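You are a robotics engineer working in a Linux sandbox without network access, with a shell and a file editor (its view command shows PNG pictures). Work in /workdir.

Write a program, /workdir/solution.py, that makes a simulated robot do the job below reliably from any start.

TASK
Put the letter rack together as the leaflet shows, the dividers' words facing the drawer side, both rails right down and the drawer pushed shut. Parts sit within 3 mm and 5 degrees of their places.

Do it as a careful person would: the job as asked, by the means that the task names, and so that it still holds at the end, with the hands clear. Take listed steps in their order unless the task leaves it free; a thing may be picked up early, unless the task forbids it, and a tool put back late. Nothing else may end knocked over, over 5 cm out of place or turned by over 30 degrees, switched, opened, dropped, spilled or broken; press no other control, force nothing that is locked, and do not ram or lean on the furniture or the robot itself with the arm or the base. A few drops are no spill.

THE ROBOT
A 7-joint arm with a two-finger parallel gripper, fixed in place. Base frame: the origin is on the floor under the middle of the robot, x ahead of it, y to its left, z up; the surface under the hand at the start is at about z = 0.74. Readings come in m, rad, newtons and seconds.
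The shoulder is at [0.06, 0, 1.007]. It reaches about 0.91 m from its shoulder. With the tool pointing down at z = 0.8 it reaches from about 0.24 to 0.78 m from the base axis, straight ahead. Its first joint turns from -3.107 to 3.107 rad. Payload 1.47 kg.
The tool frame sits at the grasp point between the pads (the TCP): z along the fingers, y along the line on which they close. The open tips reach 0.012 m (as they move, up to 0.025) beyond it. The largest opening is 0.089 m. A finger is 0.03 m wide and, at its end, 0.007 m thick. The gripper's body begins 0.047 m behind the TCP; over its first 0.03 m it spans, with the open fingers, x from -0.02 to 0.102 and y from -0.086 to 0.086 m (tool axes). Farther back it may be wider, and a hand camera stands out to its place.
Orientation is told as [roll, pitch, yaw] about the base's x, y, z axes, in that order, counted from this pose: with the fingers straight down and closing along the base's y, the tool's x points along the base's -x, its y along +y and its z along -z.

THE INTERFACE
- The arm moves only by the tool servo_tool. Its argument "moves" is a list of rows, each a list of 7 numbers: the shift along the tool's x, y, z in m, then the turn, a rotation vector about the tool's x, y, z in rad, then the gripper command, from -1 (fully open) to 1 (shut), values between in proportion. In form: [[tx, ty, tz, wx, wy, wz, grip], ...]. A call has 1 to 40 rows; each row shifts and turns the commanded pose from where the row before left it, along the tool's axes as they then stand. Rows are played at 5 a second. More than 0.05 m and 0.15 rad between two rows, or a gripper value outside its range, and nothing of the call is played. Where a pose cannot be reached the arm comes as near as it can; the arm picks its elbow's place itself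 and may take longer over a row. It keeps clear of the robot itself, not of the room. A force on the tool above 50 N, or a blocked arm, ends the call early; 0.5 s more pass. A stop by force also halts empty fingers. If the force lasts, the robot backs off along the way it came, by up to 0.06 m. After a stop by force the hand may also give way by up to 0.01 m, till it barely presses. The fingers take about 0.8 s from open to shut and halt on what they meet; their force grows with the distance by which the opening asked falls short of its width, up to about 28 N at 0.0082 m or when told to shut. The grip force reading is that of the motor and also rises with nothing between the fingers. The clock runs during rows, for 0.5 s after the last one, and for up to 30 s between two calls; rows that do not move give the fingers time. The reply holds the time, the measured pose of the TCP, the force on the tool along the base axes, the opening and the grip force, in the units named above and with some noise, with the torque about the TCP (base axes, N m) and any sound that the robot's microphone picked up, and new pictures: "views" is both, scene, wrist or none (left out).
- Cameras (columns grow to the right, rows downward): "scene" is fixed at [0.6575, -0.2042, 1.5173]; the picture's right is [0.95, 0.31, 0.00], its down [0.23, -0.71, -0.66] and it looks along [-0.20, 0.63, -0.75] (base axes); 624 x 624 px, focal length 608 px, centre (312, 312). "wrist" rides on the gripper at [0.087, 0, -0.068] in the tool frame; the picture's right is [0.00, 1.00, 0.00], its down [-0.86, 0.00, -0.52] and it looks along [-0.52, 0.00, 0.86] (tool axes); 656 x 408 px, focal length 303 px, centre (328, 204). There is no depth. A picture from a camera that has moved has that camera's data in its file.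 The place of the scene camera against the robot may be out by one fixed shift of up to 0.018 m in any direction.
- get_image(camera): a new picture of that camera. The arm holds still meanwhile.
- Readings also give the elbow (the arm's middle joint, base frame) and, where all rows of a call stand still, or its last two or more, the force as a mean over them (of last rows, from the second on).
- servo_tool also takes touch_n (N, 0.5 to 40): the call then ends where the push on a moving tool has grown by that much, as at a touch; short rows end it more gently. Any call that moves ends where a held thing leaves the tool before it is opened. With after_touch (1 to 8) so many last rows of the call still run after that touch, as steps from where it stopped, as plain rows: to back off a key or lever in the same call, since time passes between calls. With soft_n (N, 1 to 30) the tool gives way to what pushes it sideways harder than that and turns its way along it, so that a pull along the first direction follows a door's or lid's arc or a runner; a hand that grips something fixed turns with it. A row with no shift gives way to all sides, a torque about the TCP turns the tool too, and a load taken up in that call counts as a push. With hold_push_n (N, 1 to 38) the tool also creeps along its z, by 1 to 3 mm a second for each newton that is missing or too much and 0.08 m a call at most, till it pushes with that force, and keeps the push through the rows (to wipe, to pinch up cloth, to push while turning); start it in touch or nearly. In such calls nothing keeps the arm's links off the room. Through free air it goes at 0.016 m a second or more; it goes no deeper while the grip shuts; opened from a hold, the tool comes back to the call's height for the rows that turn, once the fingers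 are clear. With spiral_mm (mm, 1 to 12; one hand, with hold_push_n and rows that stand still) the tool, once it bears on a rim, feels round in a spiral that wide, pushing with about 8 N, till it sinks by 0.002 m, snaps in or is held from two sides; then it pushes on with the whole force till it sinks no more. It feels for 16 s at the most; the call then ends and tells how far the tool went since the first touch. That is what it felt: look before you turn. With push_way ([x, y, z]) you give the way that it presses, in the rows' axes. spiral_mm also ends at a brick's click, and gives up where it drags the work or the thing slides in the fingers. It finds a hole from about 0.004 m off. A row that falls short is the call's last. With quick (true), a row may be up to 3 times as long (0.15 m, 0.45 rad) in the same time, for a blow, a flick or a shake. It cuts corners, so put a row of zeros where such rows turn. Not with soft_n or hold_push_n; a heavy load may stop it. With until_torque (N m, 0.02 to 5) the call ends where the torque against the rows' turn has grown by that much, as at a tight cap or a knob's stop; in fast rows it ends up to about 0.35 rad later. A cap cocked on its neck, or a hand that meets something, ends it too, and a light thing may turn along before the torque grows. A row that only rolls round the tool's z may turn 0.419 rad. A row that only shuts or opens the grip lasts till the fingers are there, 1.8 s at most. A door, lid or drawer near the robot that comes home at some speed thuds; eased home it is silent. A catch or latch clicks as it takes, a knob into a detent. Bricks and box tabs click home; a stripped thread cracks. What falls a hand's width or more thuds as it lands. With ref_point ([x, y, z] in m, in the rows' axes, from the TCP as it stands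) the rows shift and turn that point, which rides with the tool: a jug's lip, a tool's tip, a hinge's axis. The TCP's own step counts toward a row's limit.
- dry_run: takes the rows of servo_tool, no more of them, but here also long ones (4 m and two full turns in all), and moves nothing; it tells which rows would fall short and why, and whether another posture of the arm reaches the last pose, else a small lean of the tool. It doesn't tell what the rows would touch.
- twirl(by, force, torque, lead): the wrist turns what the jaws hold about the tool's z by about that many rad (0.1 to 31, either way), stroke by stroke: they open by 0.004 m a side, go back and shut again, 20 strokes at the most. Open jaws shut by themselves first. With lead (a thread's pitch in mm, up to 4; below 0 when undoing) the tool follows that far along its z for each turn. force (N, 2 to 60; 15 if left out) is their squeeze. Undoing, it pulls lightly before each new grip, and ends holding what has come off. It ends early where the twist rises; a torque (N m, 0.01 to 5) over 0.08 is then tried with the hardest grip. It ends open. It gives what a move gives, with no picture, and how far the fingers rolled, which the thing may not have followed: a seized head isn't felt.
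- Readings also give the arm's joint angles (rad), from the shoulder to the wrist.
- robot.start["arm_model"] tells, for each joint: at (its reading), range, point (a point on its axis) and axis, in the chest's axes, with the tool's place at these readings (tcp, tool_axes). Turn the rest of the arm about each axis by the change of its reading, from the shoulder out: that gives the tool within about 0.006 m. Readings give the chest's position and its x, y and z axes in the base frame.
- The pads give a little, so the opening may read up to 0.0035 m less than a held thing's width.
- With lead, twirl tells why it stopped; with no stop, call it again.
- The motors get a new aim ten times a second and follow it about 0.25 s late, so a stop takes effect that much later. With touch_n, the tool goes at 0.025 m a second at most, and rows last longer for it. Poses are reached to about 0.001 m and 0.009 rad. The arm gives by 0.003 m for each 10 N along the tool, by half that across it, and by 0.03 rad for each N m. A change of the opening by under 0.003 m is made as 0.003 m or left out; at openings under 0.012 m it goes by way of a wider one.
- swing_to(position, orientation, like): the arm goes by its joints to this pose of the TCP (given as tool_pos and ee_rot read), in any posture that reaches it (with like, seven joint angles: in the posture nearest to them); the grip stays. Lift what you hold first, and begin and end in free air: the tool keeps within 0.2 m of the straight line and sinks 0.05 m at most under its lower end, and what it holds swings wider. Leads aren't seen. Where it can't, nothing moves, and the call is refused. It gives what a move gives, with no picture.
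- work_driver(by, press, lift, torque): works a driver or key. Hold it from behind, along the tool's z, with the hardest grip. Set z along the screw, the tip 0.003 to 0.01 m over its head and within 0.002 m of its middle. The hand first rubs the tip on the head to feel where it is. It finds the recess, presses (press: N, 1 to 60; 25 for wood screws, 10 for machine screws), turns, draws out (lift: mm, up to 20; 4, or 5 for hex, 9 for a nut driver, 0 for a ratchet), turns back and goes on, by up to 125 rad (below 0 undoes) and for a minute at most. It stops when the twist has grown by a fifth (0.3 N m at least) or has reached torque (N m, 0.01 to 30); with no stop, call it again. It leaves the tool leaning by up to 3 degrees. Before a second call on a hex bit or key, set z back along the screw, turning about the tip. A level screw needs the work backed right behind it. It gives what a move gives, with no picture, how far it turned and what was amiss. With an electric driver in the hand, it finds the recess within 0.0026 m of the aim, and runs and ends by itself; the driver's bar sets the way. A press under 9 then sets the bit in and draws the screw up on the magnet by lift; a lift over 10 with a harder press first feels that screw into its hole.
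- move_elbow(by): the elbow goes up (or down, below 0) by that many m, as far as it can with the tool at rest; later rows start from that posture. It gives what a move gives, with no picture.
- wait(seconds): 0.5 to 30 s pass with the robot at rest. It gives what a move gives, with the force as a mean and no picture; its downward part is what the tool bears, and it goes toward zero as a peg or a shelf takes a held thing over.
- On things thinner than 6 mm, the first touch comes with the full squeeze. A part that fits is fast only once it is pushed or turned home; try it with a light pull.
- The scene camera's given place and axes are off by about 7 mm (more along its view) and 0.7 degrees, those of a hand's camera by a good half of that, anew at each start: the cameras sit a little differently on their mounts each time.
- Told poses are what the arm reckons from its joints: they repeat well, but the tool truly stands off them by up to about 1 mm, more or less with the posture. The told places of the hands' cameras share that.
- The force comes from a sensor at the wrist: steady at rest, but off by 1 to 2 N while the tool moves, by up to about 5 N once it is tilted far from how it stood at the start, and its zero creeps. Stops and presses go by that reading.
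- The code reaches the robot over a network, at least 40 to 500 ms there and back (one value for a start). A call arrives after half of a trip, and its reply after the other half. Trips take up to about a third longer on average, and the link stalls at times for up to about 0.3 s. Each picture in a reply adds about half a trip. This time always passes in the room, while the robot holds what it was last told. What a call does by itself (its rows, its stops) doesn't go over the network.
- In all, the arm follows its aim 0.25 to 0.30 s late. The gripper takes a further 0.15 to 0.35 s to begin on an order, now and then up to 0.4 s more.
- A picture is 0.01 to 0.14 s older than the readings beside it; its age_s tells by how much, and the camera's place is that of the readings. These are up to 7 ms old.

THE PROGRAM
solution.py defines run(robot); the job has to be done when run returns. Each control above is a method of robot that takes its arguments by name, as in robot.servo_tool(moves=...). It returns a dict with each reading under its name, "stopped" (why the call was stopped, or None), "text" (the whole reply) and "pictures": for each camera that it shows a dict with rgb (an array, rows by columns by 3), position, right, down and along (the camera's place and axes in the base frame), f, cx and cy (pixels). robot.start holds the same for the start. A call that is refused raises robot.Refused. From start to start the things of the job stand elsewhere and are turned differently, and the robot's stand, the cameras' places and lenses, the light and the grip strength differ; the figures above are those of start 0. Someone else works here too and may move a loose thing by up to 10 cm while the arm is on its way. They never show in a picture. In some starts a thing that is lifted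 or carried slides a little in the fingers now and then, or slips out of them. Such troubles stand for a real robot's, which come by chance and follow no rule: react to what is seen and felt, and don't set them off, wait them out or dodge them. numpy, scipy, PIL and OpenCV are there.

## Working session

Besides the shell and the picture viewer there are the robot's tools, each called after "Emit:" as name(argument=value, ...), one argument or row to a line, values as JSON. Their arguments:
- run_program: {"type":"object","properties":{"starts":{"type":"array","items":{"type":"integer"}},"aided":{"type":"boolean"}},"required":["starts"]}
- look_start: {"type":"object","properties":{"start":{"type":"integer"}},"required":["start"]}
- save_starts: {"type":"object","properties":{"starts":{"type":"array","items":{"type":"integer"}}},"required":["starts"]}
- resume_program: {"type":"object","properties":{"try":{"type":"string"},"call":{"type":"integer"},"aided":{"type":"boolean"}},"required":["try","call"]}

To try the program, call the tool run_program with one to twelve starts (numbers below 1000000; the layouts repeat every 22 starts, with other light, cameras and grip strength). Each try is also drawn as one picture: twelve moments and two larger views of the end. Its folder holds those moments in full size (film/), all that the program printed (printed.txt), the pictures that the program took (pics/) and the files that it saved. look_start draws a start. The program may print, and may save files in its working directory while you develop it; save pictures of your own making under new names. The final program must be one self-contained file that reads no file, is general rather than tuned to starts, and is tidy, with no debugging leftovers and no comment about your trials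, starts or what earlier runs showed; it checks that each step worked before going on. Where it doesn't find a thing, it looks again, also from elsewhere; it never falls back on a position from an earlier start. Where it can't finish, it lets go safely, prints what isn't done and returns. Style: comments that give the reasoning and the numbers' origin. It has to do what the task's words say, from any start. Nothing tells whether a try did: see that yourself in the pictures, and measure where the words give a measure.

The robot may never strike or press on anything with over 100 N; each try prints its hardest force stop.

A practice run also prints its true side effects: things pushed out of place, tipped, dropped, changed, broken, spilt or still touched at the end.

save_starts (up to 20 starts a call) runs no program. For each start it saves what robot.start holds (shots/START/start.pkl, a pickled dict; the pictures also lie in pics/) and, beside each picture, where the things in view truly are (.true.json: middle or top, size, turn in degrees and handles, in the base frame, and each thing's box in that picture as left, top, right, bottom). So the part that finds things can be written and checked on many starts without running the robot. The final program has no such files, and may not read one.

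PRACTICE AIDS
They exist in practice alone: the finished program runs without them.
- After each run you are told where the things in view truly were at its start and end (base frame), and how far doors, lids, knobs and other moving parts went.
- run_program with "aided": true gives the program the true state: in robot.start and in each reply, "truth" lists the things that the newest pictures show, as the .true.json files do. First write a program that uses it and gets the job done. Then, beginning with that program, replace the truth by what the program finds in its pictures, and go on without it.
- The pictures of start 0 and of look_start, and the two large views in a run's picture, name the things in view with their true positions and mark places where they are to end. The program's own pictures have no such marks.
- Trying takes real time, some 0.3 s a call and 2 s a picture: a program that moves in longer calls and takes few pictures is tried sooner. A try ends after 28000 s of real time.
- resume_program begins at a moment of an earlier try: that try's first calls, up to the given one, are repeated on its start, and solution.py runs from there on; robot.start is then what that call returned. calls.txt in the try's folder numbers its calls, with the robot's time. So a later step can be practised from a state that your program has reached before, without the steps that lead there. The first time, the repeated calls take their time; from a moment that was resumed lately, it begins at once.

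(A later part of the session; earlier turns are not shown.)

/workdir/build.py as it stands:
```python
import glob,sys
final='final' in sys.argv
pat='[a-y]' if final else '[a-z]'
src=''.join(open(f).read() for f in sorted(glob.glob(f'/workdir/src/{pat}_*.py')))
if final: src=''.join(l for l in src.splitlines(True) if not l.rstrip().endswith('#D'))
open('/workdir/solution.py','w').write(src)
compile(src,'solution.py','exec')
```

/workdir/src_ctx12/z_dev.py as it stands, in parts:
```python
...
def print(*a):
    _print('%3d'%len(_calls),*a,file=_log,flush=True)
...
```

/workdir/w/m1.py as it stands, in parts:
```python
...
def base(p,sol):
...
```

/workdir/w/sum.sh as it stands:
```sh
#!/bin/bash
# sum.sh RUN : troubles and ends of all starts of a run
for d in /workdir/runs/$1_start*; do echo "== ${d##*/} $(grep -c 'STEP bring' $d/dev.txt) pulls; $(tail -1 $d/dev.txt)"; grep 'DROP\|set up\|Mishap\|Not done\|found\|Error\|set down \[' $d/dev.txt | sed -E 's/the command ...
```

Emit:
run_program(
  starts=[136,137,138,139,140,141,142,143,144,145,146,147],
)

```text
start 136: the program ran to its end; ended at 953 s after 358 calls; force stops 0; side effects: none; picture: runs/048_start136/film.png
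truly, at the start (base frame, m): letter rack base middle [0.487, 0.374, 0.761], turned -48.0 degrees; red divider middle [0.31, 0.559, 0.784], turned -46.0 degrees; yellow divider middle [0.271, 0.522, 0.794], turned -46.0 degrees; green divider middle [0.39, 0.635, 0.804], turned -46.0 degrees; blue divider middle [0.35, 0.597, 0.814], turned -46.0 degrees; notched rail middle [0.673, 0.254, 0.766], turned 37.0 degrees; notched rail middle [0.702, 0.214, 0.766], turned 37.0 degrees; pen cup middle [0.815, 0.204, 0.783], turned -53.0 degrees; stamp drawer middle [0.716, 0.13, 0.759], turned -53.0 degrees
truly, at the end (base frame, m): letter rack base middle [0.488, 0.375, 0.761], turned -47.0 degrees; red divider middle [0.431, 0.37, 0.807], turned -47.0 degrees; yellow divider middle [0.453, 0.39, 0.817], turned -47.0 degrees; green divider middle [0.475, 0.41, 0.827], turned -47.0 degrees; blue divider middle [0.497, 0.431, 0.837], turned -47.0 degrees; notched rail middle [0.511, 0.349, 0.802], turned 43.0 degrees; notched rail middle [0.417, 0.451, 0.802], turned 43.0 degrees; pen cup middle [0.56, 0.325, 0.812], turned -34.0 degrees; stamp drawer middle [0.52, 0.289, 0.761], turned -47.0 degrees; fittings tray middle [0.726, 0.206, 0.749], turned -53.0 degrees; leaflet middle [0.735, 0.594, 0.873], turned -39.0 degrees; divider tray middle [0.327, 0.565, 0.749], turned -47.0 degrees
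Mishap: the drawer does not find its way in
Mishap: the hand was stopped on its way (stopped in row 4: the held thing left the tool; the commanded pose is now the measured one)

start 137: the program ran to its end; ended at 974 s after 394 calls; force stops 0; side effects: none; picture: runs/048_start137/film.png
truly, at the start (base frame, m): letter rack base middle [0.473, 0.474, 0.761], turned -73.0 degrees; red divider middle [0.248, 0.636, 0.784], turned -41.0 degrees; yellow divider middle [0.212, 0.595, 0.794], turned -41.0 degrees; green divider middle [0.321, 0.719, 0.804], turned -41.0 degrees; blue divider middle [0.285, 0.677, 0.814], turned -41.0 degrees; notched rail middle [0.652, 0.337, 0.766], turned 32.0 degrees; notched rail middle [0.679, 0.295, 0.766], turned 32.0 degrees; pen cup middle [0.791, 0.277, 0.783], turned -58.0 degrees; stamp drawer middle [0.686, 0.211, 0.759], turned -58.0 degrees
truly, at the end (base frame, m): letter rack base middle [0.429, 0.402, 0.761], turned -99.0 degrees; red divider middle [0.389, 0.444, 0.807], turned -99.0 degrees; yellow divider middle [0.419, 0.439, 0.817], turned -99.0 degrees; green divider middle [0.449, 0.435, 0.827], turned -99.0 degrees; blue divider middle [0.478, 0.43, 0.837], turned -99.0 degrees; notched rail middle [0.423, 0.368, 0.802], turned -9.0 degrees; notched rail middle [0.444, 0.506, 0.802], turned -9.0 degrees; pen cup middle [0.436, 0.316, 0.812], turned -38.0 degrees; stamp drawer middle [0.382, 0.323, 0.761], turned -99.0 degrees; fittings tray middle [0.702, 0.286, 0.749], turned -58.0 degrees

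start 138: the program ran to its end; ended at 702 s after 284 calls; force stops 0; side effects: none; picture: runs/048_start138/film.png
truly, at the start (base frame, m): letter rack base middle [0.479, 0.394, 0.761], turned -123.0 degrees; red divider middle [0.298, 0.574, 0.784], turned -60.0 degrees; yellow divider middle [0.251, 0.547, 0.794], turned -60.0 degrees; green divider middle [0.393, 0.63, 0.804], turned -60.0 degrees; blue divider middle [0.346, 0.602, 0.814], turned -60.0 degrees; notched rail middle [0.677, 0.281, 0.766], turned 31.0 degrees; notched rail middle [0.703, 0.238, 0.766], turned 31.0 degrees; pen cup middle [0.814, 0.217, 0.783], turned -59.0 degrees; stamp drawer middle [0.708, 0.153, 0.759], turned -59.0 degrees; divider tray middle [0.333, 0.595, 0.749], turned -60.0 degrees
truly, at the end (base frame, m): letter rack base middle [0.483, 0.36, 0.761], turned -116.0 degrees; red divider middle [0.457, 0.411, 0.807], turned -116.0 degrees; yellow divider middle [0.485, 0.398, 0.817], turned -116.0 degrees; green divider middle [0.512, 0.386, 0.827], turned -116.0 degrees; blue divider middle [0.539, 0.373, 0.837], turned -116.0 degrees; notched rail middle [0.529, 0.455, 0.802], turned 155.0 degrees; notched rail middle [0.468, 0.329, 0.802], turned -25.0 degrees; pen cup middle [0.465, 0.275, 0.812], turned -49.0 degrees; stamp drawer middle [0.416, 0.298, 0.761], turned -116.0 degrees; fittings tray middle [0.726, 0.228, 0.749], turned -59.0 degrees; divider tray middle [0.322, 0.577, 0.749], turned -59.0 degrees

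start 139: the program ran to its end; ended at 965 s after 374 calls; force stops 0; side effects: none; picture: runs/048_start139/film.png
truly, at the start (base frame, m): letter rack base middle [0.595, 0.402, 0.761], turned 133.0 degrees; red divider middle [0.35, 0.534, 0.784], turned -42.0 degrees; yellow divider middle [0.313, 0.493, 0.794], turned -42.0 degrees; green divider middle [0.424, 0.616, 0.804], turned -42.0 degrees; blue divider middle [0.387, 0.575, 0.814], turned -42.0 degrees; notched rail middle [0.71, 0.219, 0.766], turned 47.0 degrees; notched rail middle [0.746, 0.185, 0.766], turned 47.0 degrees; pen cup middle [0.859, 0.196, 0.783], turned -43.0 degrees; stamp drawer middle [0.774, 0.105, 0.759], turned -43.0 degrees
truly, at the end (base frame, m): letter rack base middle [0.48, 0.217, 0.761], turned -149.0 degrees; red divider middle [0.487, 0.274, 0.807], turned -149.0 degrees; yellow divider middle [0.502, 0.248, 0.817], turned -149.0 degrees; green divider middle [0.518, 0.223, 0.827], turned -149.0 degrees; blue divider middle [0.533, 0.197, 0.837], turned -149.0 degrees; notched rail middle [0.45, 0.2, 0.802], turned -59.0 degrees; notched rail middle [0.57, 0.272, 0.802], turned -59.0 degrees; pen cup middle [0.417, 0.157, 0.812], turned -27.0 degrees; stamp drawer middle [0.389, 0.203, 0.761], turned -149.0 degrees; fittings tray middle [0.771, 0.182, 0.749], turned -43.0 degrees
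Mishap: the green divider does not find its way in
Mishap: the hand was stopped on its way (stopped in row 4: the held thing left the tool; the commanded pose is now the measured one)

start 140: the program ran to its end; ended at 825 s after 339 calls; force stops 0; side effects: none; picture: runs/048_start140/film.png
truly, at the start (base frame, m): letter rack base middle [0.556, 0.427, 0.761], turned -89.0 degrees; red divider middle [0.312, 0.583, 0.784], turned -51.0 degrees; yellow divider middle [0.269, 0.548, 0.794], turned -51.0 degrees; green divider middle [0.397, 0.652, 0.804], turned -51.0 degrees; blue divider middle [0.354, 0.617, 0.814], turned -51.0 degrees; notched rail middle [0.675, 0.27, 0.766], turned 42.0 degrees; notched rail middle [0.708, 0.233, 0.766], turned 42.0 degrees; pen cup middle [0.821, 0.233, 0.783], turned -48.0 degrees; stamp drawer middle [0.728, 0.151, 0.759], turned -48.0 degrees; divider tray middle [0.343, 0.608, 0.749], turned -51.0 degrees
truly, at the end (base frame, m): letter rack base middle [0.486, 0.346, 0.761], turned -95.0 degrees; red divider middle [0.445, 0.384, 0.807], turned -96.0 degrees; yellow divider middle [0.474, 0.382, 0.817], turned -96.0 degrees; green divider middle [0.504, 0.379, 0.827], turned -95.0 degrees; blue divider middle [0.534, 0.376, 0.837], turned -95.0 degrees; notched rail middle [0.496, 0.45, 0.802], turned 175.0 degrees; notched rail middle [0.483, 0.311, 0.802], turned -5.0 degrees; pen cup middle [0.498, 0.259, 0.812], turned -41.0 degrees; stamp drawer middle [0.444, 0.265, 0.761], turned -95.0 degrees; fittings tray middle [0.733, 0.227, 0.749], turned -48.0 degrees; divider tray middle [0.344, 0.607, 0.749], turned -51.0 degrees
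Mishap: the fingers did not find the base's recess

start 141: the program ran to its end; ended at 683 s after 283 calls; force stops 0; side effects: none; picture: runs/048_start141/film.png
truly, at the start (base frame, m): letter rack base middle [0.684, 0.033, 0.761], turned 180.0 degrees; red divider middle [0.616, 0.255, 0.784], turned -86.0 degrees; yellow divider middle [0.561, 0.251, 0.794], turned -86.0 degrees; green divider middle [0.725, 0.262, 0.804], turned -86.0 degrees; blue divider middle [0.67, 0.258, 0.814], turned -86.0 degrees; notched rail middle [0.658, -0.225, 0.766], turned 6.0 degrees; notched rail middle [0.664, -0.275, 0.766], turned 6.0 degrees; pen cup middle [0.756, -0.34, 0.783], turned -84.0 degrees; stamp drawer middle [0.633, -0.353, 0.759], turned -84.0 degrees; fittings tray middle [0.681, -0.293, 0.749], turned -84.0 degrees
truly, at the end (base frame, m): letter rack base middle [0.617, -0.041, 0.761], turned -158.0 degrees; red divider middle [0.632, 0.014, 0.807], turned -157.0 degrees; yellow divider middle [0.644, -0.014, 0.817], turned -157.0 degrees; green divider middle [0.656, -0.042, 0.827], turned -157.0 degrees; blue divider middle [0.667, -0.069, 0.837], turned -157.0 degrees; notched rail middle [0.585, -0.055, 0.802], turned 113.0 degrees; notched rail middle [0.714, 0.0, 0.802], turned 113.0 degrees; pen cup middle [0.547, -0.093, 0.812], turned -76.0 degrees; stamp drawer middle [0.526, -0.042, 0.761], turned -158.0 degrees; fittings tray middle [0.681, -0.293, 0.749], turned -84.0 degrees; divider tray middle [0.633, 0.25, 0.749], turned -86.0 degrees

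start 142: the program ran to its end; ended at 945 s after 333 calls; force stops 0; side effects: none; picture: runs/048_start142/film.png
truly, at the start (base frame, m): letter rack base middle [0.559, 0.403, 0.761], turned 137.0 degrees; red divider middle [0.326, 0.562, 0.784], turned -41.0 degrees; yellow divider middle [0.289, 0.52, 0.794], turned -41.0 degrees; green divider middle [0.398, 0.645, 0.804], turned -41.0 degrees; blue divider middle [0.362, 0.603, 0.814], turned -41.0 degrees; notched rail middle [0.684, 0.233, 0.766], turned 57.0 degrees; notched rail middle [0.726, 0.206, 0.766], turned 57.0 degrees; pen cup middle [0.835, 0.237, 0.783], turned -33.0 degrees; stamp drawer middle [0.768, 0.132, 0.759], turned -33.0 degrees
truly, at the end (base frame, m): letter rack base middle [0.495, 0.248, 0.761], turned -149.0 degrees; red divider middle [0.502, 0.305, 0.807], turned -149.0 degrees; yellow divider middle [0.517, 0.279, 0.817], turned -149.0 degrees; green divider middle [0.533, 0.253, 0.827], turned -149.0 degrees; blue divider middle [0.548, 0.228, 0.837], turned -149.0 degrees; notched rail middle [0.465, 0.23, 0.802], turned -59.0 degrees; notched rail middle [0.584, 0.302, 0.802], turned -59.0 degrees; pen cup middle [0.433, 0.187, 0.812], turned -18.0 degrees; stamp drawer middle [0.404, 0.233, 0.761], turned -149.0 degrees; fittings tray middle [0.751, 0.208, 0.749], turned -33.0 degrees

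start 143: the program ran to its end; ended at 836 s after 345 calls; force stops 0; side effects: none; picture: runs/048_start143/film.png
truly, at the start (base frame, m): letter rack base middle [0.614, -0.043, 0.761], turned -8.0 degrees; red divider middle [0.619, 0.284, 0.784], turned -88.0 degrees; yellow divider middle [0.564, 0.282, 0.794], turned -88.0 degrees; green divider middle [0.729, 0.289, 0.804], turned -88.0 degrees; blue divider middle [0.674, 0.287, 0.814], turned -88.0 degrees; notched rail middle [0.676, -0.222, 0.766], turned -3.0 degrees; notched rail middle [0.673, -0.272, 0.766], turned -3.0 degrees; pen cup middle [0.754, -0.352, 0.783], turned -93.0 degrees; stamp drawer middle [0.63, -0.345, 0.759], turned -93.0 degrees; divider tray middle [0.659, 0.286, 0.749], turned -88.0 degrees
truly, at the end (base frame, m): letter rack base middle [0.59, -0.001, 0.761], turned 14.0 degrees; red divider middle [0.567, -0.053, 0.807], turned 15.0 degrees; yellow divider middle [0.56, -0.024, 0.817], turned 15.0 degrees; green divider middle [0.552, 0.005, 0.827], turned 15.0 degrees; blue divider middle [0.545, 0.034, 0.837], turned 15.0 degrees; notched rail middle [0.624, 0.007, 0.802], turned -76.0 degrees; notched rail middle [0.488, -0.027, 0.802], turned -75.0 degrees; pen cup middle [0.666, 0.04, 0.812], turned -72.0 degrees; stamp drawer middle [0.68, -0.013, 0.761], turned 14.0 degrees; leaflet middle [0.932, -0.018, 0.873], turned -90.0 degrees; divider tray middle [0.658, 0.286, 0.749], turned -87.0 degrees; fittings tray middle [0.687, -0.293, 0.749], turned -93.0 degrees
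Mishap: the hand was stopped on its way (stopped in row 2: the held thing left the tool; the commanded pose is now the measured one)

start 144: the program ran to its end; ended at 1023 s after 370 calls; force stops 0; side effects: none; picture: runs/048_start144/film.png
truly, at the start (base frame, m): letter rack base middle [0.537, 0.468, 0.761], turned 99.0 degrees; red divider middle [0.254, 0.621, 0.784], turned -52.0 degrees; yellow divider middle [0.211, 0.587, 0.794], turned -52.0 degrees; green divider middle [0.341, 0.689, 0.804], turned -52.0 degrees; blue divider middle [0.298, 0.655, 0.814], turned -52.0 degrees; notched rail middle [0.654, 0.295, 0.766], turned 31.0 degrees; notched rail middle [0.68, 0.252, 0.766], turned 31.0 degrees; pen cup middle [0.791, 0.232, 0.783], turned -59.0 degrees; stamp drawer middle [0.685, 0.167, 0.759], turned -59.0 degrees; divider tray middle [0.286, 0.646, 0.749], turned -52.0 degrees
truly, at the end (base frame, m): letter rack base middle [0.434, 0.315, 0.761], turned -147.0 degrees; red divider middle [0.44, 0.372, 0.807], turned -148.0 degrees; yellow divider middle [0.456, 0.347, 0.817], turned -148.0 degrees; green divider middle [0.472, 0.321, 0.827], turned -148.0 degrees; blue divider middle [0.488, 0.296, 0.837], turned -148.0 degrees; notched rail middle [0.405, 0.297, 0.802], turned 123.0 degrees; notched rail middle [0.523, 0.371, 0.802], turned 123.0 degrees; pen cup middle [0.373, 0.253, 0.812], turned 2.0 degrees; stamp drawer middle [0.345, 0.298, 0.761], turned -147.0 degrees; fittings tray middle [0.703, 0.243, 0.749], turned -59.0 degrees
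Mishap: the pen cup is not where it was

start 145: the program ran to its end; ended at 1442 s after 563 calls; force stops 0; side effects: none; picture: runs/048_start145/film.png
truly, at the start (base frame, m): letter rack base middle [0.705, 0.002, 0.761], turned -17.0 degrees; red divider middle [0.624, 0.26, 0.784], turned -95.0 degrees; yellow divider middle [0.57, 0.265, 0.794], turned -95.0 degrees; green divider middle [0.734, 0.25, 0.804], turned -95.0 degrees; blue divider middle [0.679, 0.255, 0.814], turned -95.0 degrees; notched rail middle [0.647, -0.225, 0.766], turned 13.0 degrees; notched rail middle [0.658, -0.274, 0.766], turned 13.0 degrees; pen cup middle [0.757, -0.329, 0.783], turned -77.0 degrees; stamp drawer middle [0.636, -0.356, 0.759], turned -77.0 degrees; divider tray middle [0.664, 0.257, 0.749], turned -95.0 degrees
truly, at the end (base frame, m): letter rack base middle [0.616, 0.03, 0.761], turned 0.0 degrees; red divider middle [0.581, -0.015, 0.807], turned -1.0 degrees; yellow divider middle [0.581, 0.015, 0.817], turned -1.0 degrees; green divider middle [0.581, 0.045, 0.827], turned -1.0 degrees; blue divider middle [0.582, 0.075, 0.837], turned -1.0 degrees; notched rail middle [0.651, 0.03, 0.802], turned -90.0 degrees; notched rail middle [0.511, 0.031, 0.802], turned 90.0 degrees; pen cup middle [0.702, 0.049, 0.812], turned -52.0 degrees; stamp drawer middle [0.701, -0.004, 0.761], turned 0.0 degrees; leaflet middle [0.961, 0.007, 0.873], turned -91.0 degrees; divider tray middle [0.635, 0.247, 0.749], turned -94.0 degrees; fittings tray middle [0.677, -0.291, 0.749], turned -77.0 degrees
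Mishap: the hand was stopped on its way (stopped in row 4: the held thing left the tool; the commanded pose is now the measured one)
Mishap: the hand was stopped on its way (stopped in row 25: the force on the tool changed by as much as was asked; the commanded pose now lies on the row's line, as far along as the tool got)
Mishap: the hand was stopped on its way (stopped in row 20: the force on the tool changed by as much as was asked; the commanded pose now lies on the row's line, as far along as the tool got)
Mishap: the hand was stopped on its way (stopped in row 4: the held thing left the tool; the commanded pose is now the measured one)
Mishap: the red divider does not find its way in

start 146: the program ran to its end; ended at 866 s after 342 calls; force stops 0; side effects: none; picture: runs/048_start146/film.png
truly, at the start (base frame, m): letter rack base middle [0.641, 0.045, 0.761], turned 166.0 degrees; red divider middle [0.631, 0.311, 0.784], turned -76.0 degrees; yellow divider middle [0.578, 0.297, 0.794], turned -76.0 degrees; green divider middle [0.738, 0.337, 0.804], turned -76.0 degrees; blue divider middle [0.684, 0.324, 0.814], turned -76.0 degrees; notched rail middle [0.67, -0.182, 0.766], turned -3.0 degrees; notched rail middle [0.667, -0.232, 0.766], turned -3.0 degrees; pen cup middle [0.749, -0.311, 0.783], turned -93.0 degrees; stamp drawer middle [0.625, -0.305, 0.759], turned -93.0 degrees
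truly, at the end (base frame, m): letter rack base middle [0.543, 0.047, 0.761], turned -168.0 degrees; red divider middle [0.569, 0.098, 0.807], turned -168.0 degrees; yellow divider middle [0.575, 0.068, 0.817], turned -168.0 degrees; green divider middle [0.581, 0.039, 0.827], turned -168.0 degrees; blue divider middle [0.587, 0.01, 0.837], turned -168.0 degrees; notched rail middle [0.51, 0.039, 0.802], turned 102.0 degrees; notched rail middle [0.646, 0.068, 0.802], turned 102.0 degrees; pen cup middle [0.464, 0.01, 0.812], turned -76.0 degrees; stamp drawer middle [0.454, 0.063, 0.761], turned -168.0 degrees; fittings tray middle [0.681, -0.253, 0.749], turned -93.0 degrees
Mishap: the fingers did not find the base's recess

start 147: the program ran to its end; ended at 764 s after 314 calls; force stops 0; side effects: none; picture: runs/048_start147/film.png
truly, at the start (base frame, m): letter rack base middle [0.537, 0.416, 0.761], turned -123.0 degrees; red divider middle [0.32, 0.573, 0.784], turned -49.0 degrees; yellow divider middle [0.279, 0.537, 0.794], turned -49.0 degrees; green divider middle [0.402, 0.646, 0.804], turned -49.0 degrees; blue divider middle [0.361, 0.609, 0.814], turned -49.0 degrees; notched rail middle [0.656, 0.259, 0.766], turned 52.0 degrees; notched rail middle [0.695, 0.228, 0.766], turned 52.0 degrees; pen cup middle [0.807, 0.249, 0.783], turned -38.0 degrees; stamp drawer middle [0.73, 0.151, 0.759], turned -38.0 degrees; divider tray middle [0.35, 0.599, 0.749], turned -49.0 degrees
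truly, at the end (base frame, m): letter rack base middle [0.511, 0.324, 0.761], turned -121.0 degrees; red divider middle [0.49, 0.377, 0.807], turned -121.0 degrees; yellow divider middle [0.516, 0.362, 0.817], turned -121.0 degrees; green divider middle [0.541, 0.346, 0.827], turned -121.0 degrees; blue divider middle [0.567, 0.331, 0.837], turned -121.0 degrees; notched rail middle [0.493, 0.294, 0.802], turned 149.0 degrees; notched rail middle [0.565, 0.414, 0.802], turned -31.0 degrees; pen cup middle [0.483, 0.241, 0.812], turned -19.0 degrees; stamp drawer middle [0.438, 0.269, 0.761], turned -121.0 degrees; fittings tray middle [0.721, 0.228, 0.749], turned -38.0 degrees
```

```bash
cd /workdir && cp solution.py w/final_v1.py && ls runs/048_start136 && cat > w/endchk.py <<'EOF'
import numpy as np,sys
# start: base(x,y,deg) red yellow green blue railA railB cup drawer (x,y,z,deg)
def chk(name,line):
    v=[list(map(float,p.split())) for p in line.split(';')]
    bx,by,a=v[0]; c,s=np.cos(np.radians(a)),np.sin(np.radians(a))
    def loc(p): dx,dy=p[0]-bx,p[1]-by; return np.array([c*dx+s*dy,-s*dx+c*dy,p[2]])*1000
    want=[(-35,-45,807),(-35,-15,817),(-35,15,827),(-35,45,837),None,None,(85.6,20,812),(85.7,-34,761)]
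    out=[];ang=[]
    for k,(p,w) in enumerate(zip(v[1:],want)):
        l=loc(p)
        if w is None: w=(35 if l[0]>-35 else -105,0,802); ang.append((p[3]-a-90+90)%180-90)
        elif k!=6: ang.append((p[3]-a+180)%360-180)
        out.append(np.linalg.norm(l-w))
    print(name,'mm',np.round(out,1),'max deg',max(map(abs,ang)))
for l in open(sys.argv[1]):
    if l.strip(): chk(*l.split(':'))
EOF
cat > w/end048.txt <<'EOF'
136:.488 .375 -47;.431 .37 .807 -47;.453 .39 .817 -47;.475 .41 .827 -47;.497 .431 .837 -47;.511 .349 .802 43;.417 .451 .802 43;.56 .325 .812 0;.52 .289 .761 -47
137:.429 .402 -99;.389 .444 .807 -99;.419 .439 .817 -99;.449 .435 .827 -99;.478 .43 .837 -99;.423 .368 .802 -9;.444 .506 .802 -9;.436 .316 .812 0;.382 .323 .761 -99
138:.483 .36 -116;.457 .411 .807 -116;.485 .398 .817 -116;.512 .386 .827 -116;.539 .373 .837 -116;.529 .455 .802 155;.468 .329 .802 -25;.465 .275 .812 0;.416 .298 .761 -116
139:.48 .217 -149;.487 .274 .807 -149;.502 .248 .817 -149;.518 .223 .827 -149;.533 .197 .837 -149;.45 .2 .802 -59;.57 .272 .802 -59;.417 .157 .812 0;.389 .203 .761 -149
140:.486 .346 -95;.445 .384 .807 -96;.474 .382 .817 -96;.504 .379 .827 -95;.534 .376 .837 -95;.496 .45 .802 175;.483 .311 .802 -5;.498 .259 .812 0;.444 .265 .761 -95
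141:.617 -.041 -158;.632 .014 .807 -157;.644 -.014 .817 -157;.656 -.042 .827 -157;.667 -.069 .837 -157;.585 -.055 .802 113;.714 0 .802 113;.547 -.093 .812 0;.526 -.042 .761 -158
142:.495 .248 -149;.502 .305 .807 -149;.517 .279 .817 -149;.533 .253 .827 -149;.548 .228 .837 -149;.465 .23 .802 -59;.584 .302 .802 -59;.433 .187 .812 0;.404 .233 .761 -149
143:.59 -.001 14;.567 -.053 .807 15;.56 -.024 .817 15;.552 .005 .827 15;.545 .034 .837 15;.624 .007 .802 -76;.488 -.027 .802 -75;.666 .04 .812 0;.68 -.013 .761 14
144:.434 .315 -147;.44 .372 .807 -148;.456 .347 .817 -148;.472 .321 .827 -148;.488 .296 .837 -148;.405 .297 .802 123;.523 .371 .802 123;.373 .253 .812 0;.345 .298 .761 -147
145:.616 .03 0;.581 -.015 .807 -1;.581 .015 .817 -1;.581 .045 .827 -1;.582 .075 .837 -1;.651 .03 .802 -90;.511 .031 .802 90;.702 .049 .812 0;.701 -.004 .761 0
146:.543 .047 -168;.569 .098 .807 -168;.575 .068 .817 -168;.581 .039 .827 -168;.587 .01 .837 -168;.51 .039 .802 102;.646 .068 .802 102;.464 .01 .812 0;.454 .063 .761 -168
147:.511 .324 -121;.49 .377 .807 -121;.516 .362 .817 -121;.541 .346 .827 -121;.567 .331 .837 -121;.493 .294 .802 149;.565 .414 .802 -31;.483 .241 .812 0;.438 .269 .761 -121
EOF
python w/endchk.py w/end048.txt
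```

```text
calls.txt
film
film.png
pics
printed.txt
solution.py
136 mm [0.2 0.4 0.8 0.3 1.  1.  1.4 1.6] max deg 0.0
137 mm [1.1 0.7 0.8 1.  0.8 1.5 1.8 0.3] max deg 0.0
138 mm [0.9 0.1 1.1 1.3 0.6 0.6 1.7 1.1] max deg 1.0
139 mm [0.4 0.3 0.9 0.6 1.  0.9 1.2 1. ] max deg 0.0
140 mm [1.1 0.2 0.6 1.  1.  0.1 0.5 1.6] max deg 1.0
141 mm [0.6 0.2 1.  0.9 1.  1.7 2.3 1.3] max deg 1.0
142 mm [0.4 0.3 0.3 0.6 0.  1.  1.1 0. ] max deg 0.0
143 mm [0.2 0.3 0.4 0.2 0.5 0.6 2.4 1.4] max deg 1.0
144 mm [1.2 0.9 0.7 0.4 1.1 1.5 1.4 1.8] max deg 1.0
145 mm [0.  0.  0.  1.  0.  1.  1.1 0.7] max deg 1.0
146 mm [1.2 1.3 0.9 0.5 1.4 0.9 0.7 2. ] max deg 0.0
147 mm [0.5 0.3 0.9 0.6 0.  0.1 1.3 1. ] max deg 0.0
```

View /workdir/runs/048_start145/film.png

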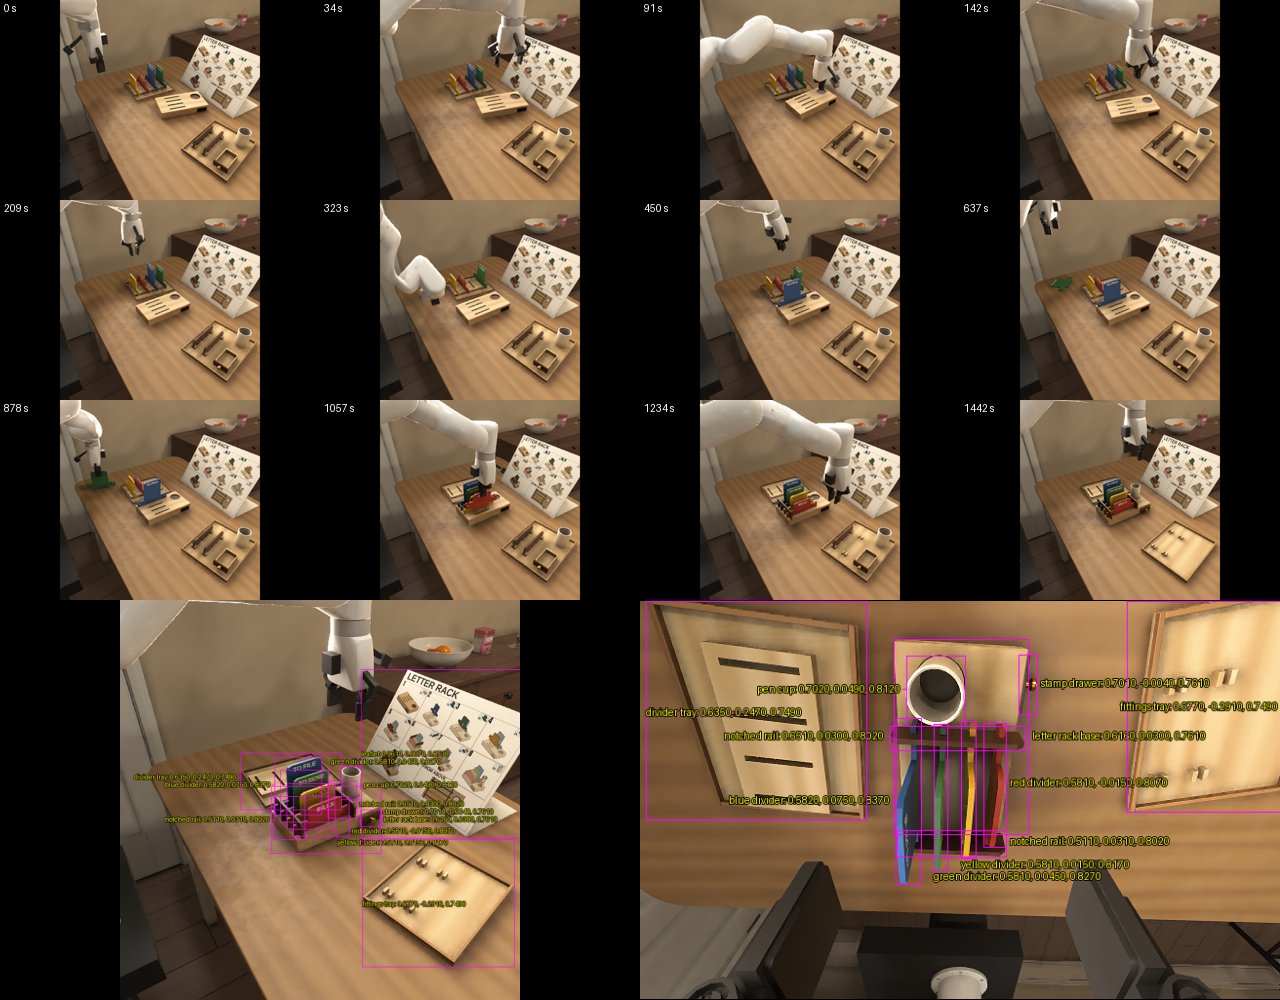

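```bash
cd /workdir && python build.py && cat w/t57.py w/ck.py | head -80
```

```text
from ck import *
for run,c in (('046_start23',57),('046_start28',57),('046_start26',57),('046_start26',150),('046_start26',247),('046_start26',278),('040_start134',695),('046_start24',57),('046_start27',57)):
    L,J,view,state=checkpoint(run,c); J.face_robot(J.trays[1])
    p=J.rails[0]; t0=time.time()
    class Got(Exception): pass
    def insp(part,hold): raise Got(part.name)
    J.inspect=insp; J.bring_base=lambda **k: False
    def po(part): raise Got('push %s'%[ (w*1e3).round() for _,w in islice(J.pushes(part),1)])
    J.push_out=po
    try: J.set_up(p)
    except Got as e: print(run,c,'tilt',round(tilt(p.at)/DEG),e,'%.1f s'%(time.time()-t0))
from ctx import *
import os
exec(open('/workdir/w/state.py').read())
def checkpoint(run,call):
    t_=[l.split()[-1] for l in open(f'/workdir/runs/{run}/dev.txt') if 'STEP' in l and l.split()[0]==str(call)][-1]
    c=pickle.load(open(sorted(glob.glob(f'/workdir/runs/{run}/check_{float(t_):.1f}_*.pkl'))[0],'rb'))
    L,s,view,state=load(run.split('start')[1],run[:3])
    s.arm.read(L['calls'][call-1][2] if call else L['start']); load_state(s,c)
    return L,s,view,state
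def tell(J):
    for t in J.things:
        if t.at is not None:
            T=t.place(J.arm.tool); print('%15s'%t.name,((T[:3,3]-[0,0,J.table])*1e3).round(),'yaw',round(heading(T)/DEG),'tilt',round(tilt(T)/DEG),'polar',np.round(J.arm.bearing(T[:3,3]),3),'held'*t.held)
def plan(J,extra=(),scale=2):
    im=np.dstack([J.floor.top*120]*3).astype(np.uint8); im=cv2.resize(im,None,fx=scale,fy=scale,interpolation=0)
    def px(p): return np.int32(((p-J.floor.points[0,0])[...,1::-1]/PITCH+.5)*scale)
    for T,sh,col in [(t.at,t.shape,(255,255,255)) for t in J.standing()]+list(extra):
        cv2.polylines(im,[cv2.convexHull(px(carry(T,sh.bounds.corners)))],True,col)
    for r in (.22,.58,.72): cv2.circle(im,tuple(px(J.arm.shoulder)),int(r/PITCH*scale),(0,0,200))
    return np.ascontiguousarray(im[::-1,::-1])
```

Emit:
run_program(
  starts=[145,136,139,140,148,149,150,151,152,153,154,155],
)

```text
start 145: the program ran to its end; ended at 771 s after 319 calls; force stops 0; side effects: none; picture: runs/049_start145/film.png
truly, at the start (base frame, m): letter rack base middle [0.705, 0.002, 0.761], turned -17.0 degrees; red divider middle [0.624, 0.26, 0.784], turned -95.0 degrees; yellow divider middle [0.57, 0.265, 0.794], turned -95.0 degrees; green divider middle [0.734, 0.25, 0.804], turned -95.0 degrees; blue divider middle [0.679, 0.255, 0.814], turned -95.0 degrees; notched rail middle [0.647, -0.225, 0.766], turned 13.0 degrees; notched rail middle [0.658, -0.274, 0.766], turned 13.0 degrees; pen cup middle [0.757, -0.329, 0.783], turned -77.0 degrees; stamp drawer middle [0.636, -0.356, 0.759], turned -77.0 degrees; divider tray middle [0.664, 0.257, 0.749], turned -95.0 degrees
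truly, at the end (base frame, m): letter rack base middle [0.631, 0.039, 0.761], turned -1.0 degrees; red divider middle [0.595, -0.005, 0.807], turned -1.0 degrees; yellow divider middle [0.595, 0.025, 0.817], turned -1.0 degrees; green divider middle [0.596, 0.055, 0.827], turned -1.0 degrees; blue divider middle [0.596, 0.085, 0.837], turned -1.0 degrees; notched rail middle [0.666, 0.04, 0.802], turned -91.0 degrees; notched rail middle [0.526, 0.041, 0.802], turned 89.0 degrees; pen cup middle [0.716, 0.058, 0.812], turned -32.0 degrees; stamp drawer middle [0.716, 0.004, 0.761], turned -1.0 degrees; leaflet middle [0.961, 0.007, 0.873], turned -91.0 degrees; divider tray middle [0.638, 0.248, 0.749], turned -95.0 degrees; fittings tray middle [0.677, -0.29, 0.749], turned -77.0 degrees

start 136: the program ran to its end; ended at 736 s after 273 calls; force stops 0; side effects: none; picture: runs/049_start136/film.png
truly, at the start (base frame, m): letter rack base middle [0.487, 0.374, 0.761], turned -48.0 degrees; red divider middle [0.31, 0.559, 0.784], turned -46.0 degrees; yellow divider middle [0.271, 0.522, 0.794], turned -46.0 degrees; green divider middle [0.39, 0.635, 0.804], turned -46.0 degrees; blue divider middle [0.35, 0.597, 0.814], turned -46.0 degrees; notched rail middle [0.673, 0.254, 0.766], turned 37.0 degrees; notched rail middle [0.702, 0.214, 0.766], turned 37.0 degrees; pen cup middle [0.815, 0.204, 0.783], turned -53.0 degrees; stamp drawer middle [0.716, 0.13, 0.759], turned -53.0 degrees
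truly, at the end (base frame, m): letter rack base middle [0.487, 0.374, 0.761], turned -48.0 degrees; red divider middle [0.43, 0.37, 0.807], turned -48.0 degrees; yellow divider middle [0.452, 0.39, 0.817], turned -48.0 degrees; green divider middle [0.475, 0.41, 0.827], turned -48.0 degrees; blue divider middle [0.497, 0.43, 0.837], turned -48.0 degrees; notched rail middle [0.511, 0.348, 0.802], turned 42.0 degrees; notched rail middle [0.416, 0.452, 0.802], turned 42.0 degrees; pen cup middle [0.559, 0.325, 0.812], turned -39.0 degrees; stamp drawer middle [0.519, 0.288, 0.761], turned -48.0 degrees; fittings tray middle [0.727, 0.206, 0.749], turned -53.0 degrees; leaflet middle [0.735, 0.594, 0.873], turned -39.0 degrees; divider tray middle [0.327, 0.565, 0.749], turned -46.0 degrees

start 139: the program ran to its end; ended at 1087 s after 412 calls; force stops 0; side effects: none; picture: runs/049_start139/film.png
truly, at the start (base frame, m): letter rack base middle [0.595, 0.402, 0.761], turned 133.0 degrees; red divider middle [0.35, 0.534, 0.784], turned -42.0 degrees; yellow divider middle [0.313, 0.493, 0.794], turned -42.0 degrees; green divider middle [0.424, 0.616, 0.804], turned -42.0 degrees; blue divider middle [0.387, 0.575, 0.814], turned -42.0 degrees; notched rail middle [0.71, 0.219, 0.766], turned 47.0 degrees; notched rail middle [0.746, 0.185, 0.766], turned 47.0 degrees; pen cup middle [0.859, 0.196, 0.783], turned -43.0 degrees; stamp drawer middle [0.774, 0.105, 0.759], turned -43.0 degrees
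truly, at the end (base frame, m): letter rack base middle [0.481, 0.215, 0.761], turned -150.0 degrees; red divider middle [0.488, 0.272, 0.807], turned -150.0 degrees; yellow divider middle [0.503, 0.246, 0.817], turned -150.0 degrees; green divider middle [0.519, 0.22, 0.827], turned -150.0 degrees; blue divider middle [0.534, 0.195, 0.837], turned -150.0 degrees; notched rail middle [0.45, 0.198, 0.802], turned 120.0 degrees; notched rail middle [0.571, 0.268, 0.802], turned -60.0 degrees; pen cup middle [0.417, 0.155, 0.812], turned -25.0 degrees; stamp drawer middle [0.39, 0.202, 0.761], turned -150.0 degrees; fittings tray middle [0.772, 0.182, 0.749], turned -43.0 degrees

start 140: the program ran to its end; ended at 823 s after 337 calls; force stops 0; side effects: none; picture: runs/049_start140/film.png
truly, at the start (base frame, m): letter rack base middle [0.556, 0.427, 0.761], turned -89.0 degrees; red divider middle [0.312, 0.583, 0.784], turned -51.0 degrees; yellow divider middle [0.269, 0.548, 0.794], turned -51.0 degrees; green divider middle [0.397, 0.652, 0.804], turned -51.0 degrees; blue divider middle [0.354, 0.617, 0.814], turned -51.0 degrees; notched rail middle [0.675, 0.27, 0.766], turned 42.0 degrees; notched rail middle [0.708, 0.233, 0.766], turned 42.0 degrees; pen cup middle [0.821, 0.233, 0.783], turned -48.0 degrees; stamp drawer middle [0.728, 0.151, 0.759], turned -48.0 degrees; divider tray middle [0.343, 0.608, 0.749], turned -51.0 degrees
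truly, at the end (base frame, m): letter rack base middle [0.5, 0.332, 0.761], turned -113.0 degrees; red divider middle [0.472, 0.382, 0.807], turned -113.0 degrees; yellow divider middle [0.5, 0.37, 0.817], turned -113.0 degrees; green divider middle [0.527, 0.359, 0.827], turned -113.0 degrees; blue divider middle [0.555, 0.347, 0.837], turned -113.0 degrees; notched rail middle [0.54, 0.429, 0.802], turned 157.0 degrees; notched rail middle [0.486, 0.299, 0.802], turned -23.0 degrees; pen cup middle [0.486, 0.246, 0.812], turned -38.0 degrees; stamp drawer middle [0.435, 0.267, 0.761], turned -113.0 degrees; fittings tray middle [0.733, 0.228, 0.749], turned -49.0 degrees

start 148: the program ran to its end; ended at 746 s after 296 calls; force stops 0; side effects: none; picture: runs/049_start148/film.png
truly, at the start (base frame, m): letter rack base middle [0.469, 0.467, 0.761], turned -33.0 degrees; red divider middle [0.237, 0.64, 0.784], turned -46.0 degrees; yellow divider middle [0.197, 0.601, 0.794], turned -46.0 degrees; green divider middle [0.315, 0.717, 0.804], turned -46.0 degrees; blue divider middle [0.276, 0.678, 0.814], turned -46.0 degrees; notched rail middle [0.64, 0.326, 0.766], turned 40.0 degrees; notched rail middle [0.672, 0.287, 0.766], turned 40.0 degrees; pen cup middle [0.785, 0.283, 0.783], turned -50.0 degrees; stamp drawer middle [0.69, 0.204, 0.759], turned -50.0 degrees; divider tray middle [0.265, 0.668, 0.749], turned -46.0 degrees
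truly, at the end (base frame, m): letter rack base middle [0.446, 0.415, 0.761], turned -60.0 degrees; red divider middle [0.389, 0.422, 0.807], turned -61.0 degrees; yellow divider middle [0.415, 0.438, 0.817], turned -61.0 degrees; green divider middle [0.441, 0.453, 0.827], turned -61.0 degrees; blue divider middle [0.467, 0.468, 0.837], turned -60.0 degrees; notched rail middle [0.462, 0.384, 0.802], turned 30.0 degrees; notched rail middle [0.394, 0.506, 0.802], turned 30.0 degrees; pen cup middle [0.506, 0.351, 0.812], turned -33.0 degrees; stamp drawer middle [0.458, 0.324, 0.761], turned -60.0 degrees; fittings tray middle [0.696, 0.281, 0.749], turned -50.0 degrees; leaflet middle [0.599, 0.704, 0.873], turned -52.0 degrees

start 149: the program ran to its end; ended at 915 s after 357 calls; force stops 0; side effects: none; picture: runs/049_start149/film.png
truly, at the start (base frame, m): letter rack base middle [0.513, 0.386, 0.761], turned 66.0 degrees; red divider middle [0.296, 0.573, 0.784], turned -53.0 degrees; yellow divider middle [0.252, 0.54, 0.794], turned -53.0 degrees; green divider middle [0.384, 0.638, 0.804], turned -53.0 degrees; blue divider middle [0.34, 0.606, 0.814], turned -53.0 degrees; notched rail middle [0.672, 0.249, 0.766], turned 47.0 degrees; notched rail middle [0.709, 0.215, 0.766], turned 47.0 degrees; pen cup middle [0.822, 0.227, 0.783], turned -43.0 degrees; stamp drawer middle [0.738, 0.135, 0.759], turned -43.0 degrees; divider tray middle [0.328, 0.597, 0.749], turned -53.0 degrees
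truly, at the end (base frame, m): letter rack base middle [0.43, 0.18, 0.761], turned -140.0 degrees; red divider middle [0.428, 0.237, 0.807], turned -139.0 degrees; yellow divider middle [0.448, 0.214, 0.817], turned -139.0 degrees; green divider middle [0.467, 0.191, 0.827], turned -139.0 degrees; blue divider middle [0.487, 0.168, 0.837], turned -139.0 degrees; notched rail middle [0.404, 0.157, 0.802], turned 131.0 degrees; notched rail middle [0.51, 0.248, 0.802], turned -49.0 degrees; pen cup middle [0.379, 0.109, 0.812], turned -37.0 degrees; stamp drawer middle [0.343, 0.15, 0.761], turned -140.0 degrees

start 150: the program ran to its end; ended at 795 s after 334 calls; force stops 0; side effects: none; picture: runs/049_start150/film.png
truly, at the start (base frame, m): letter rack base middle [0.547, 0.423, 0.761], turned -111.0 degrees; red divider middle [0.306, 0.569, 0.784], turned -33.0 degrees; yellow divider middle [0.276, 0.523, 0.794], turned -33.0 degrees; green divider middle [0.366, 0.662, 0.804], turned -33.0 degrees; blue divider middle [0.336, 0.616, 0.814], turned -33.0 degrees; notched rail middle [0.672, 0.284, 0.766], turned 40.0 degrees; notched rail middle [0.704, 0.246, 0.766], turned 40.0 degrees; pen cup middle [0.817, 0.243, 0.783], turned -50.0 degrees; stamp drawer middle [0.722, 0.163, 0.759], turned -50.0 degrees; divider tray middle [0.328, 0.603, 0.749], turned -33.0 degrees
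truly, at the end (base frame, m): letter rack base middle [0.48, 0.351, 0.761], turned -114.0 degrees; red divider middle [0.453, 0.401, 0.807], turned -114.0 degrees; yellow divider middle [0.48, 0.389, 0.817], turned -114.0 degrees; green divider middle [0.508, 0.377, 0.827], turned -114.0 degrees; blue divider middle [0.536, 0.365, 0.837], turned -114.0 degrees; notched rail middle [0.466, 0.319, 0.802], turned 157.0 degrees; notched rail middle [0.522, 0.447, 0.802], turned -23.0 degrees; pen cup middle [0.464, 0.264, 0.812], turned -40.0 degrees; stamp drawer middle [0.415, 0.287, 0.761], turned -114.0 degrees; fittings tray middle [0.728, 0.24, 0.749], turned -50.0 degrees; divider tray middle [0.326, 0.603, 0.749], turned -33.0 degrees

start 151: the program ran to its end; ended at 735 s after 293 calls; force stops 0; side effects: none; picture: runs/049_start151/film.png
truly, at the start (base frame, m): letter rack base middle [0.591, 0.392, 0.761], turned -138.0 degrees; red divider middle [0.325, 0.556, 0.784], turned -41.0 degrees; yellow divider middle [0.289, 0.515, 0.794], turned -41.0 degrees; green divider middle [0.397, 0.639, 0.804], turned -41.0 degrees; blue divider middle [0.361, 0.598, 0.814], turned -41.0 degrees; notched rail middle [0.682, 0.267, 0.766], turned 46.0 degrees; notched rail middle [0.718, 0.233, 0.766], turned 46.0 degrees; pen cup middle [0.831, 0.242, 0.783], turned -44.0 degrees; stamp drawer middle [0.745, 0.153, 0.759], turned -44.0 degrees; fittings tray middle [0.743, 0.23, 0.749], turned -44.0 degrees
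truly, at the end (base frame, m): letter rack base middle [0.529, 0.298, 0.761], turned -130.0 degrees; red divider middle [0.517, 0.354, 0.807], turned -130.0 degrees; yellow divider middle [0.54, 0.335, 0.817], turned -130.0 degrees; green divider middle [0.563, 0.315, 0.827], turned -130.0 degrees; blue divider middle [0.586, 0.296, 0.837], turned -130.0 degrees; notched rail middle [0.506, 0.272, 0.802], turned 140.0 degrees; notched rail middle [0.597, 0.379, 0.802], turned -40.0 degrees; pen cup middle [0.489, 0.22, 0.812], turned -33.0 degrees; stamp drawer middle [0.449, 0.255, 0.761], turned -130.0 degrees; fittings tray middle [0.743, 0.23, 0.749], turned -44.0 degrees

start 152: the program ran to its end; ended at 848 s after 331 calls; force stops 0; side effects: none; picture: runs/049_start152/film.png
truly, at the start (base frame, m): letter rack base middle [0.548, 0.414, 0.761], turned -7.0 degrees; red divider middle [0.32, 0.575, 0.784], turned -20.0 degrees; yellow divider middle [0.301, 0.524, 0.794], turned -20.0 degrees; green divider middle [0.357, 0.679, 0.804], turned -20.0 degrees; blue divider middle [0.338, 0.627, 0.814], turned -20.0 degrees; notched rail middle [0.679, 0.253, 0.766], turned 50.0 degrees; notched rail middle [0.718, 0.221, 0.766], turned 50.0 degrees; pen cup middle [0.83, 0.239, 0.783], turned -40.0 degrees; stamp drawer middle [0.75, 0.143, 0.759], turned -40.0 degrees
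truly, at the end (base frame, m): letter rack base middle [0.501, 0.335, 0.761], turned -54.0 degrees; red divider middle [0.443, 0.337, 0.807], turned -54.0 degrees; yellow divider middle [0.468, 0.354, 0.817], turned -54.0 degrees; green divider middle [0.492, 0.372, 0.827], turned -54.0 degrees; blue divider middle [0.516, 0.39, 0.837], turned -54.0 degrees; notched rail middle [0.521, 0.307, 0.802], turned 36.0 degrees; notched rail middle [0.439, 0.419, 0.802], turned 36.0 degrees; pen cup middle [0.567, 0.278, 0.812], turned -29.0 degrees; stamp drawer middle [0.523, 0.246, 0.761], turned -54.0 degrees; fittings tray middle [0.743, 0.22, 0.749], turned -40.0 degrees; leaflet middle [0.765, 0.573, 0.873], turned -48.0 degrees

start 153: the program ran to its end; ended at 890 s after 326 calls; force stops 0; side effects: none; picture: runs/049_start153/film.png
truly, at the start (base frame, m): letter rack base middle [0.616, 0.422, 0.761], turned -52.0 degrees; red divider middle [0.324, 0.553, 0.784], turned -48.0 degrees; yellow divider middle [0.283, 0.516, 0.794], turned -48.0 degrees; green divider middle [0.405, 0.627, 0.804], turned -48.0 degrees; blue divider middle [0.365, 0.59, 0.814], turned -48.0 degrees; notched rail middle [0.71, 0.235, 0.766], turned 37.0 degrees; notched rail middle [0.74, 0.195, 0.766], turned 37.0 degrees; pen cup middle [0.853, 0.186, 0.783], turned -53.0 degrees; stamp drawer middle [0.754, 0.112, 0.759], turned -53.0 degrees
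truly, at the end (base frame, m): letter rack base middle [0.527, 0.301, 0.761], turned -100.0 degrees; red divider middle [0.49, 0.344, 0.807], turned -100.0 degrees; yellow divider middle [0.519, 0.339, 0.817], turned -100.0 degrees; green divider middle [0.549, 0.333, 0.827], turned -100.0 degrees; blue divider middle [0.578, 0.328, 0.837], turned -100.0 degrees; notched rail middle [0.521, 0.267, 0.802], turned -10.0 degrees; notched rail middle [0.546, 0.405, 0.802], turned -10.0 degrees; pen cup middle [0.532, 0.214, 0.812], turned -47.0 degrees; stamp drawer middle [0.479, 0.224, 0.761], turned -100.0 degrees; fittings tray middle [0.764, 0.188, 0.749], turned -53.0 degrees; divider tray middle [0.342, 0.558, 0.749], turned -48.0 degrees

start 154: the program ran to its end; ended at 842 s after 333 calls; force stops 0; side effects: none; picture: runs/049_start154/film.png
truly, at the start (base frame, m): letter rack base middle [0.561, 0.433, 0.761], turned -20.0 degrees; red divider middle [0.319, 0.574, 0.784], turned -48.0 degrees; yellow divider middle [0.278, 0.537, 0.794], turned -48.0 degrees; green divider middle [0.401, 0.647, 0.804], turned -48.0 degrees; blue divider middle [0.36, 0.61, 0.814], turned -48.0 degrees; notched rail middle [0.665, 0.264, 0.766], turned 42.0 degrees; notched rail middle [0.698, 0.227, 0.766], turned 42.0 degrees; pen cup middle [0.811, 0.227, 0.783], turned -48.0 degrees; stamp drawer middle [0.719, 0.145, 0.759], turned -48.0 degrees; divider tray middle [0.349, 0.6, 0.749], turned -48.0 degrees
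truly, at the end (base frame, m): letter rack base middle [0.443, 0.326, 0.761], turned -94.0 degrees; red divider middle [0.401, 0.364, 0.807], turned -94.0 degrees; yellow divider middle [0.431, 0.362, 0.817], turned -94.0 degrees; green divider middle [0.461, 0.36, 0.827], turned -94.0 degrees; blue divider middle [0.491, 0.358, 0.837], turned -94.0 degrees; notched rail middle [0.44, 0.291, 0.802], turned 176.0 degrees; notched rail middle [0.451, 0.431, 0.802], turned 176.0 degrees; pen cup middle [0.457, 0.239, 0.812], turned -41.0 degrees; stamp drawer middle [0.403, 0.244, 0.761], turned -94.0 degrees; fittings tray middle [0.723, 0.222, 0.749], turned -48.0 degrees; divider tray middle [0.349, 0.599, 0.749], turned -49.0 degrees

start 155: the program ran to its end; ended at 668 s after 282 calls; force stops 0; side effects: none; picture: runs/049_start155/film.png
truly, at the start (base frame, m): letter rack base middle [0.683, 0.002, 0.761], turned -141.0 degrees; red divider middle [0.618, 0.302, 0.784], turned -106.0 degrees; yellow divider middle [0.565, 0.317, 0.794], turned -106.0 degrees; green divider middle [0.724, 0.272, 0.804], turned -106.0 degrees; blue divider middle [0.671, 0.287, 0.814], turned -106.0 degrees; notched rail middle [0.676, -0.21, 0.766], turned 1.0 degrees; notched rail middle [0.677, -0.26, 0.766], turned 1.0 degrees; pen cup middle [0.763, -0.334, 0.783], turned -89.0 degrees; stamp drawer middle [0.639, -0.336, 0.759], turned -89.0 degrees; fittings tray middle [0.692, -0.28, 0.749], turned -89.0 degrees
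truly, at the end (base frame, m): letter rack base middle [0.605, -0.038, 0.761], turned -153.0 degrees; red divider middle [0.615, 0.018, 0.807], turned -152.0 degrees; yellow divider middle [0.629, -0.009, 0.817], turned -152.0 degrees; green divider middle [0.643, -0.035, 0.827], turned -152.0 degrees; blue divider middle [0.657, -0.062, 0.837], turned -152.0 degrees; notched rail middle [0.575, -0.055, 0.802], turned 118.0 degrees; notched rail middle [0.698, 0.01, 0.802], turned 118.0 degrees; pen cup middle [0.539, -0.095, 0.812], turned -76.0 degrees; stamp drawer middle [0.514, -0.047, 0.761], turned -153.0 degrees; fittings tray middle [0.692, -0.28, 0.749], turned -89.0 degrees
```

```bash
cd /workdir && cp w/final_v1.py solution.py; bash w/sum.sh 049 | cut -c1-140 | head -120
```

```text
== 049_start136 0 pulls; 273 real 728 cpu 49 sim 736 FINISHED
== 049_start139 2 pulls; 412 real 1092 cpu 133 sim 1087 FINISHED
100 found green divider  7.91 9.72
110 found red divider  13.03 9.78
118 Mishap: the hand could not get at the green divider
131 found green divider  7.89 9.72
182 Mishap: the yellow divider was stopped on its way down
189 set down [-1.21 0.13 20.68 -0.04 -0.08 0.34] [0.07 0.12 0.16]
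285 Mishap: stopped (stopped in row 2: the held thing left the tool; 
298 found second rail  6.00 0.44
== 049_start140 1 pulls; 337 real 789 cpu 57 sim 823 FINISHED
241 Mishap: the fingers met something at the drawer
255 found drawer  5.82 0.19
== 049_start145 4 pulls; 319 real 776 cpu 54 sim 771 FINISHED
== 049_start148 1 pulls; 296 real 712 cpu 45 sim 746 FINISHED
== 049_start149 5 pulls; 357 real 903 cpu 63 sim 915 FINISHED
 29 found fittings tray  0.35 0.11
== 049_start150 2 pulls; 334 real 750 cpu 50 sim 795 FINISHED
 25 Mishap: the fingers did not find the base's recess
 38 found base  -0.11 0.02
== 049_start151 1 pulls; 293 real 731 cpu 55 sim 734 FINISHED
== 049_start152 2 pulls; 331 real 811 cpu 58 sim 848 FINISHED
 29 found fittings tray  0.02 0.04
== 049_start153 2 pulls; 326 real 839 cpu 59 sim 889 FINISHED
 98 found red divider  7.26 0.16
== 049_start154 2 pulls; 333 real 826 cpu 53 sim 842 FINISHED
== 049_start155 1 pulls; 282 real 679 cpu 50 sim 668 FINISHED
```

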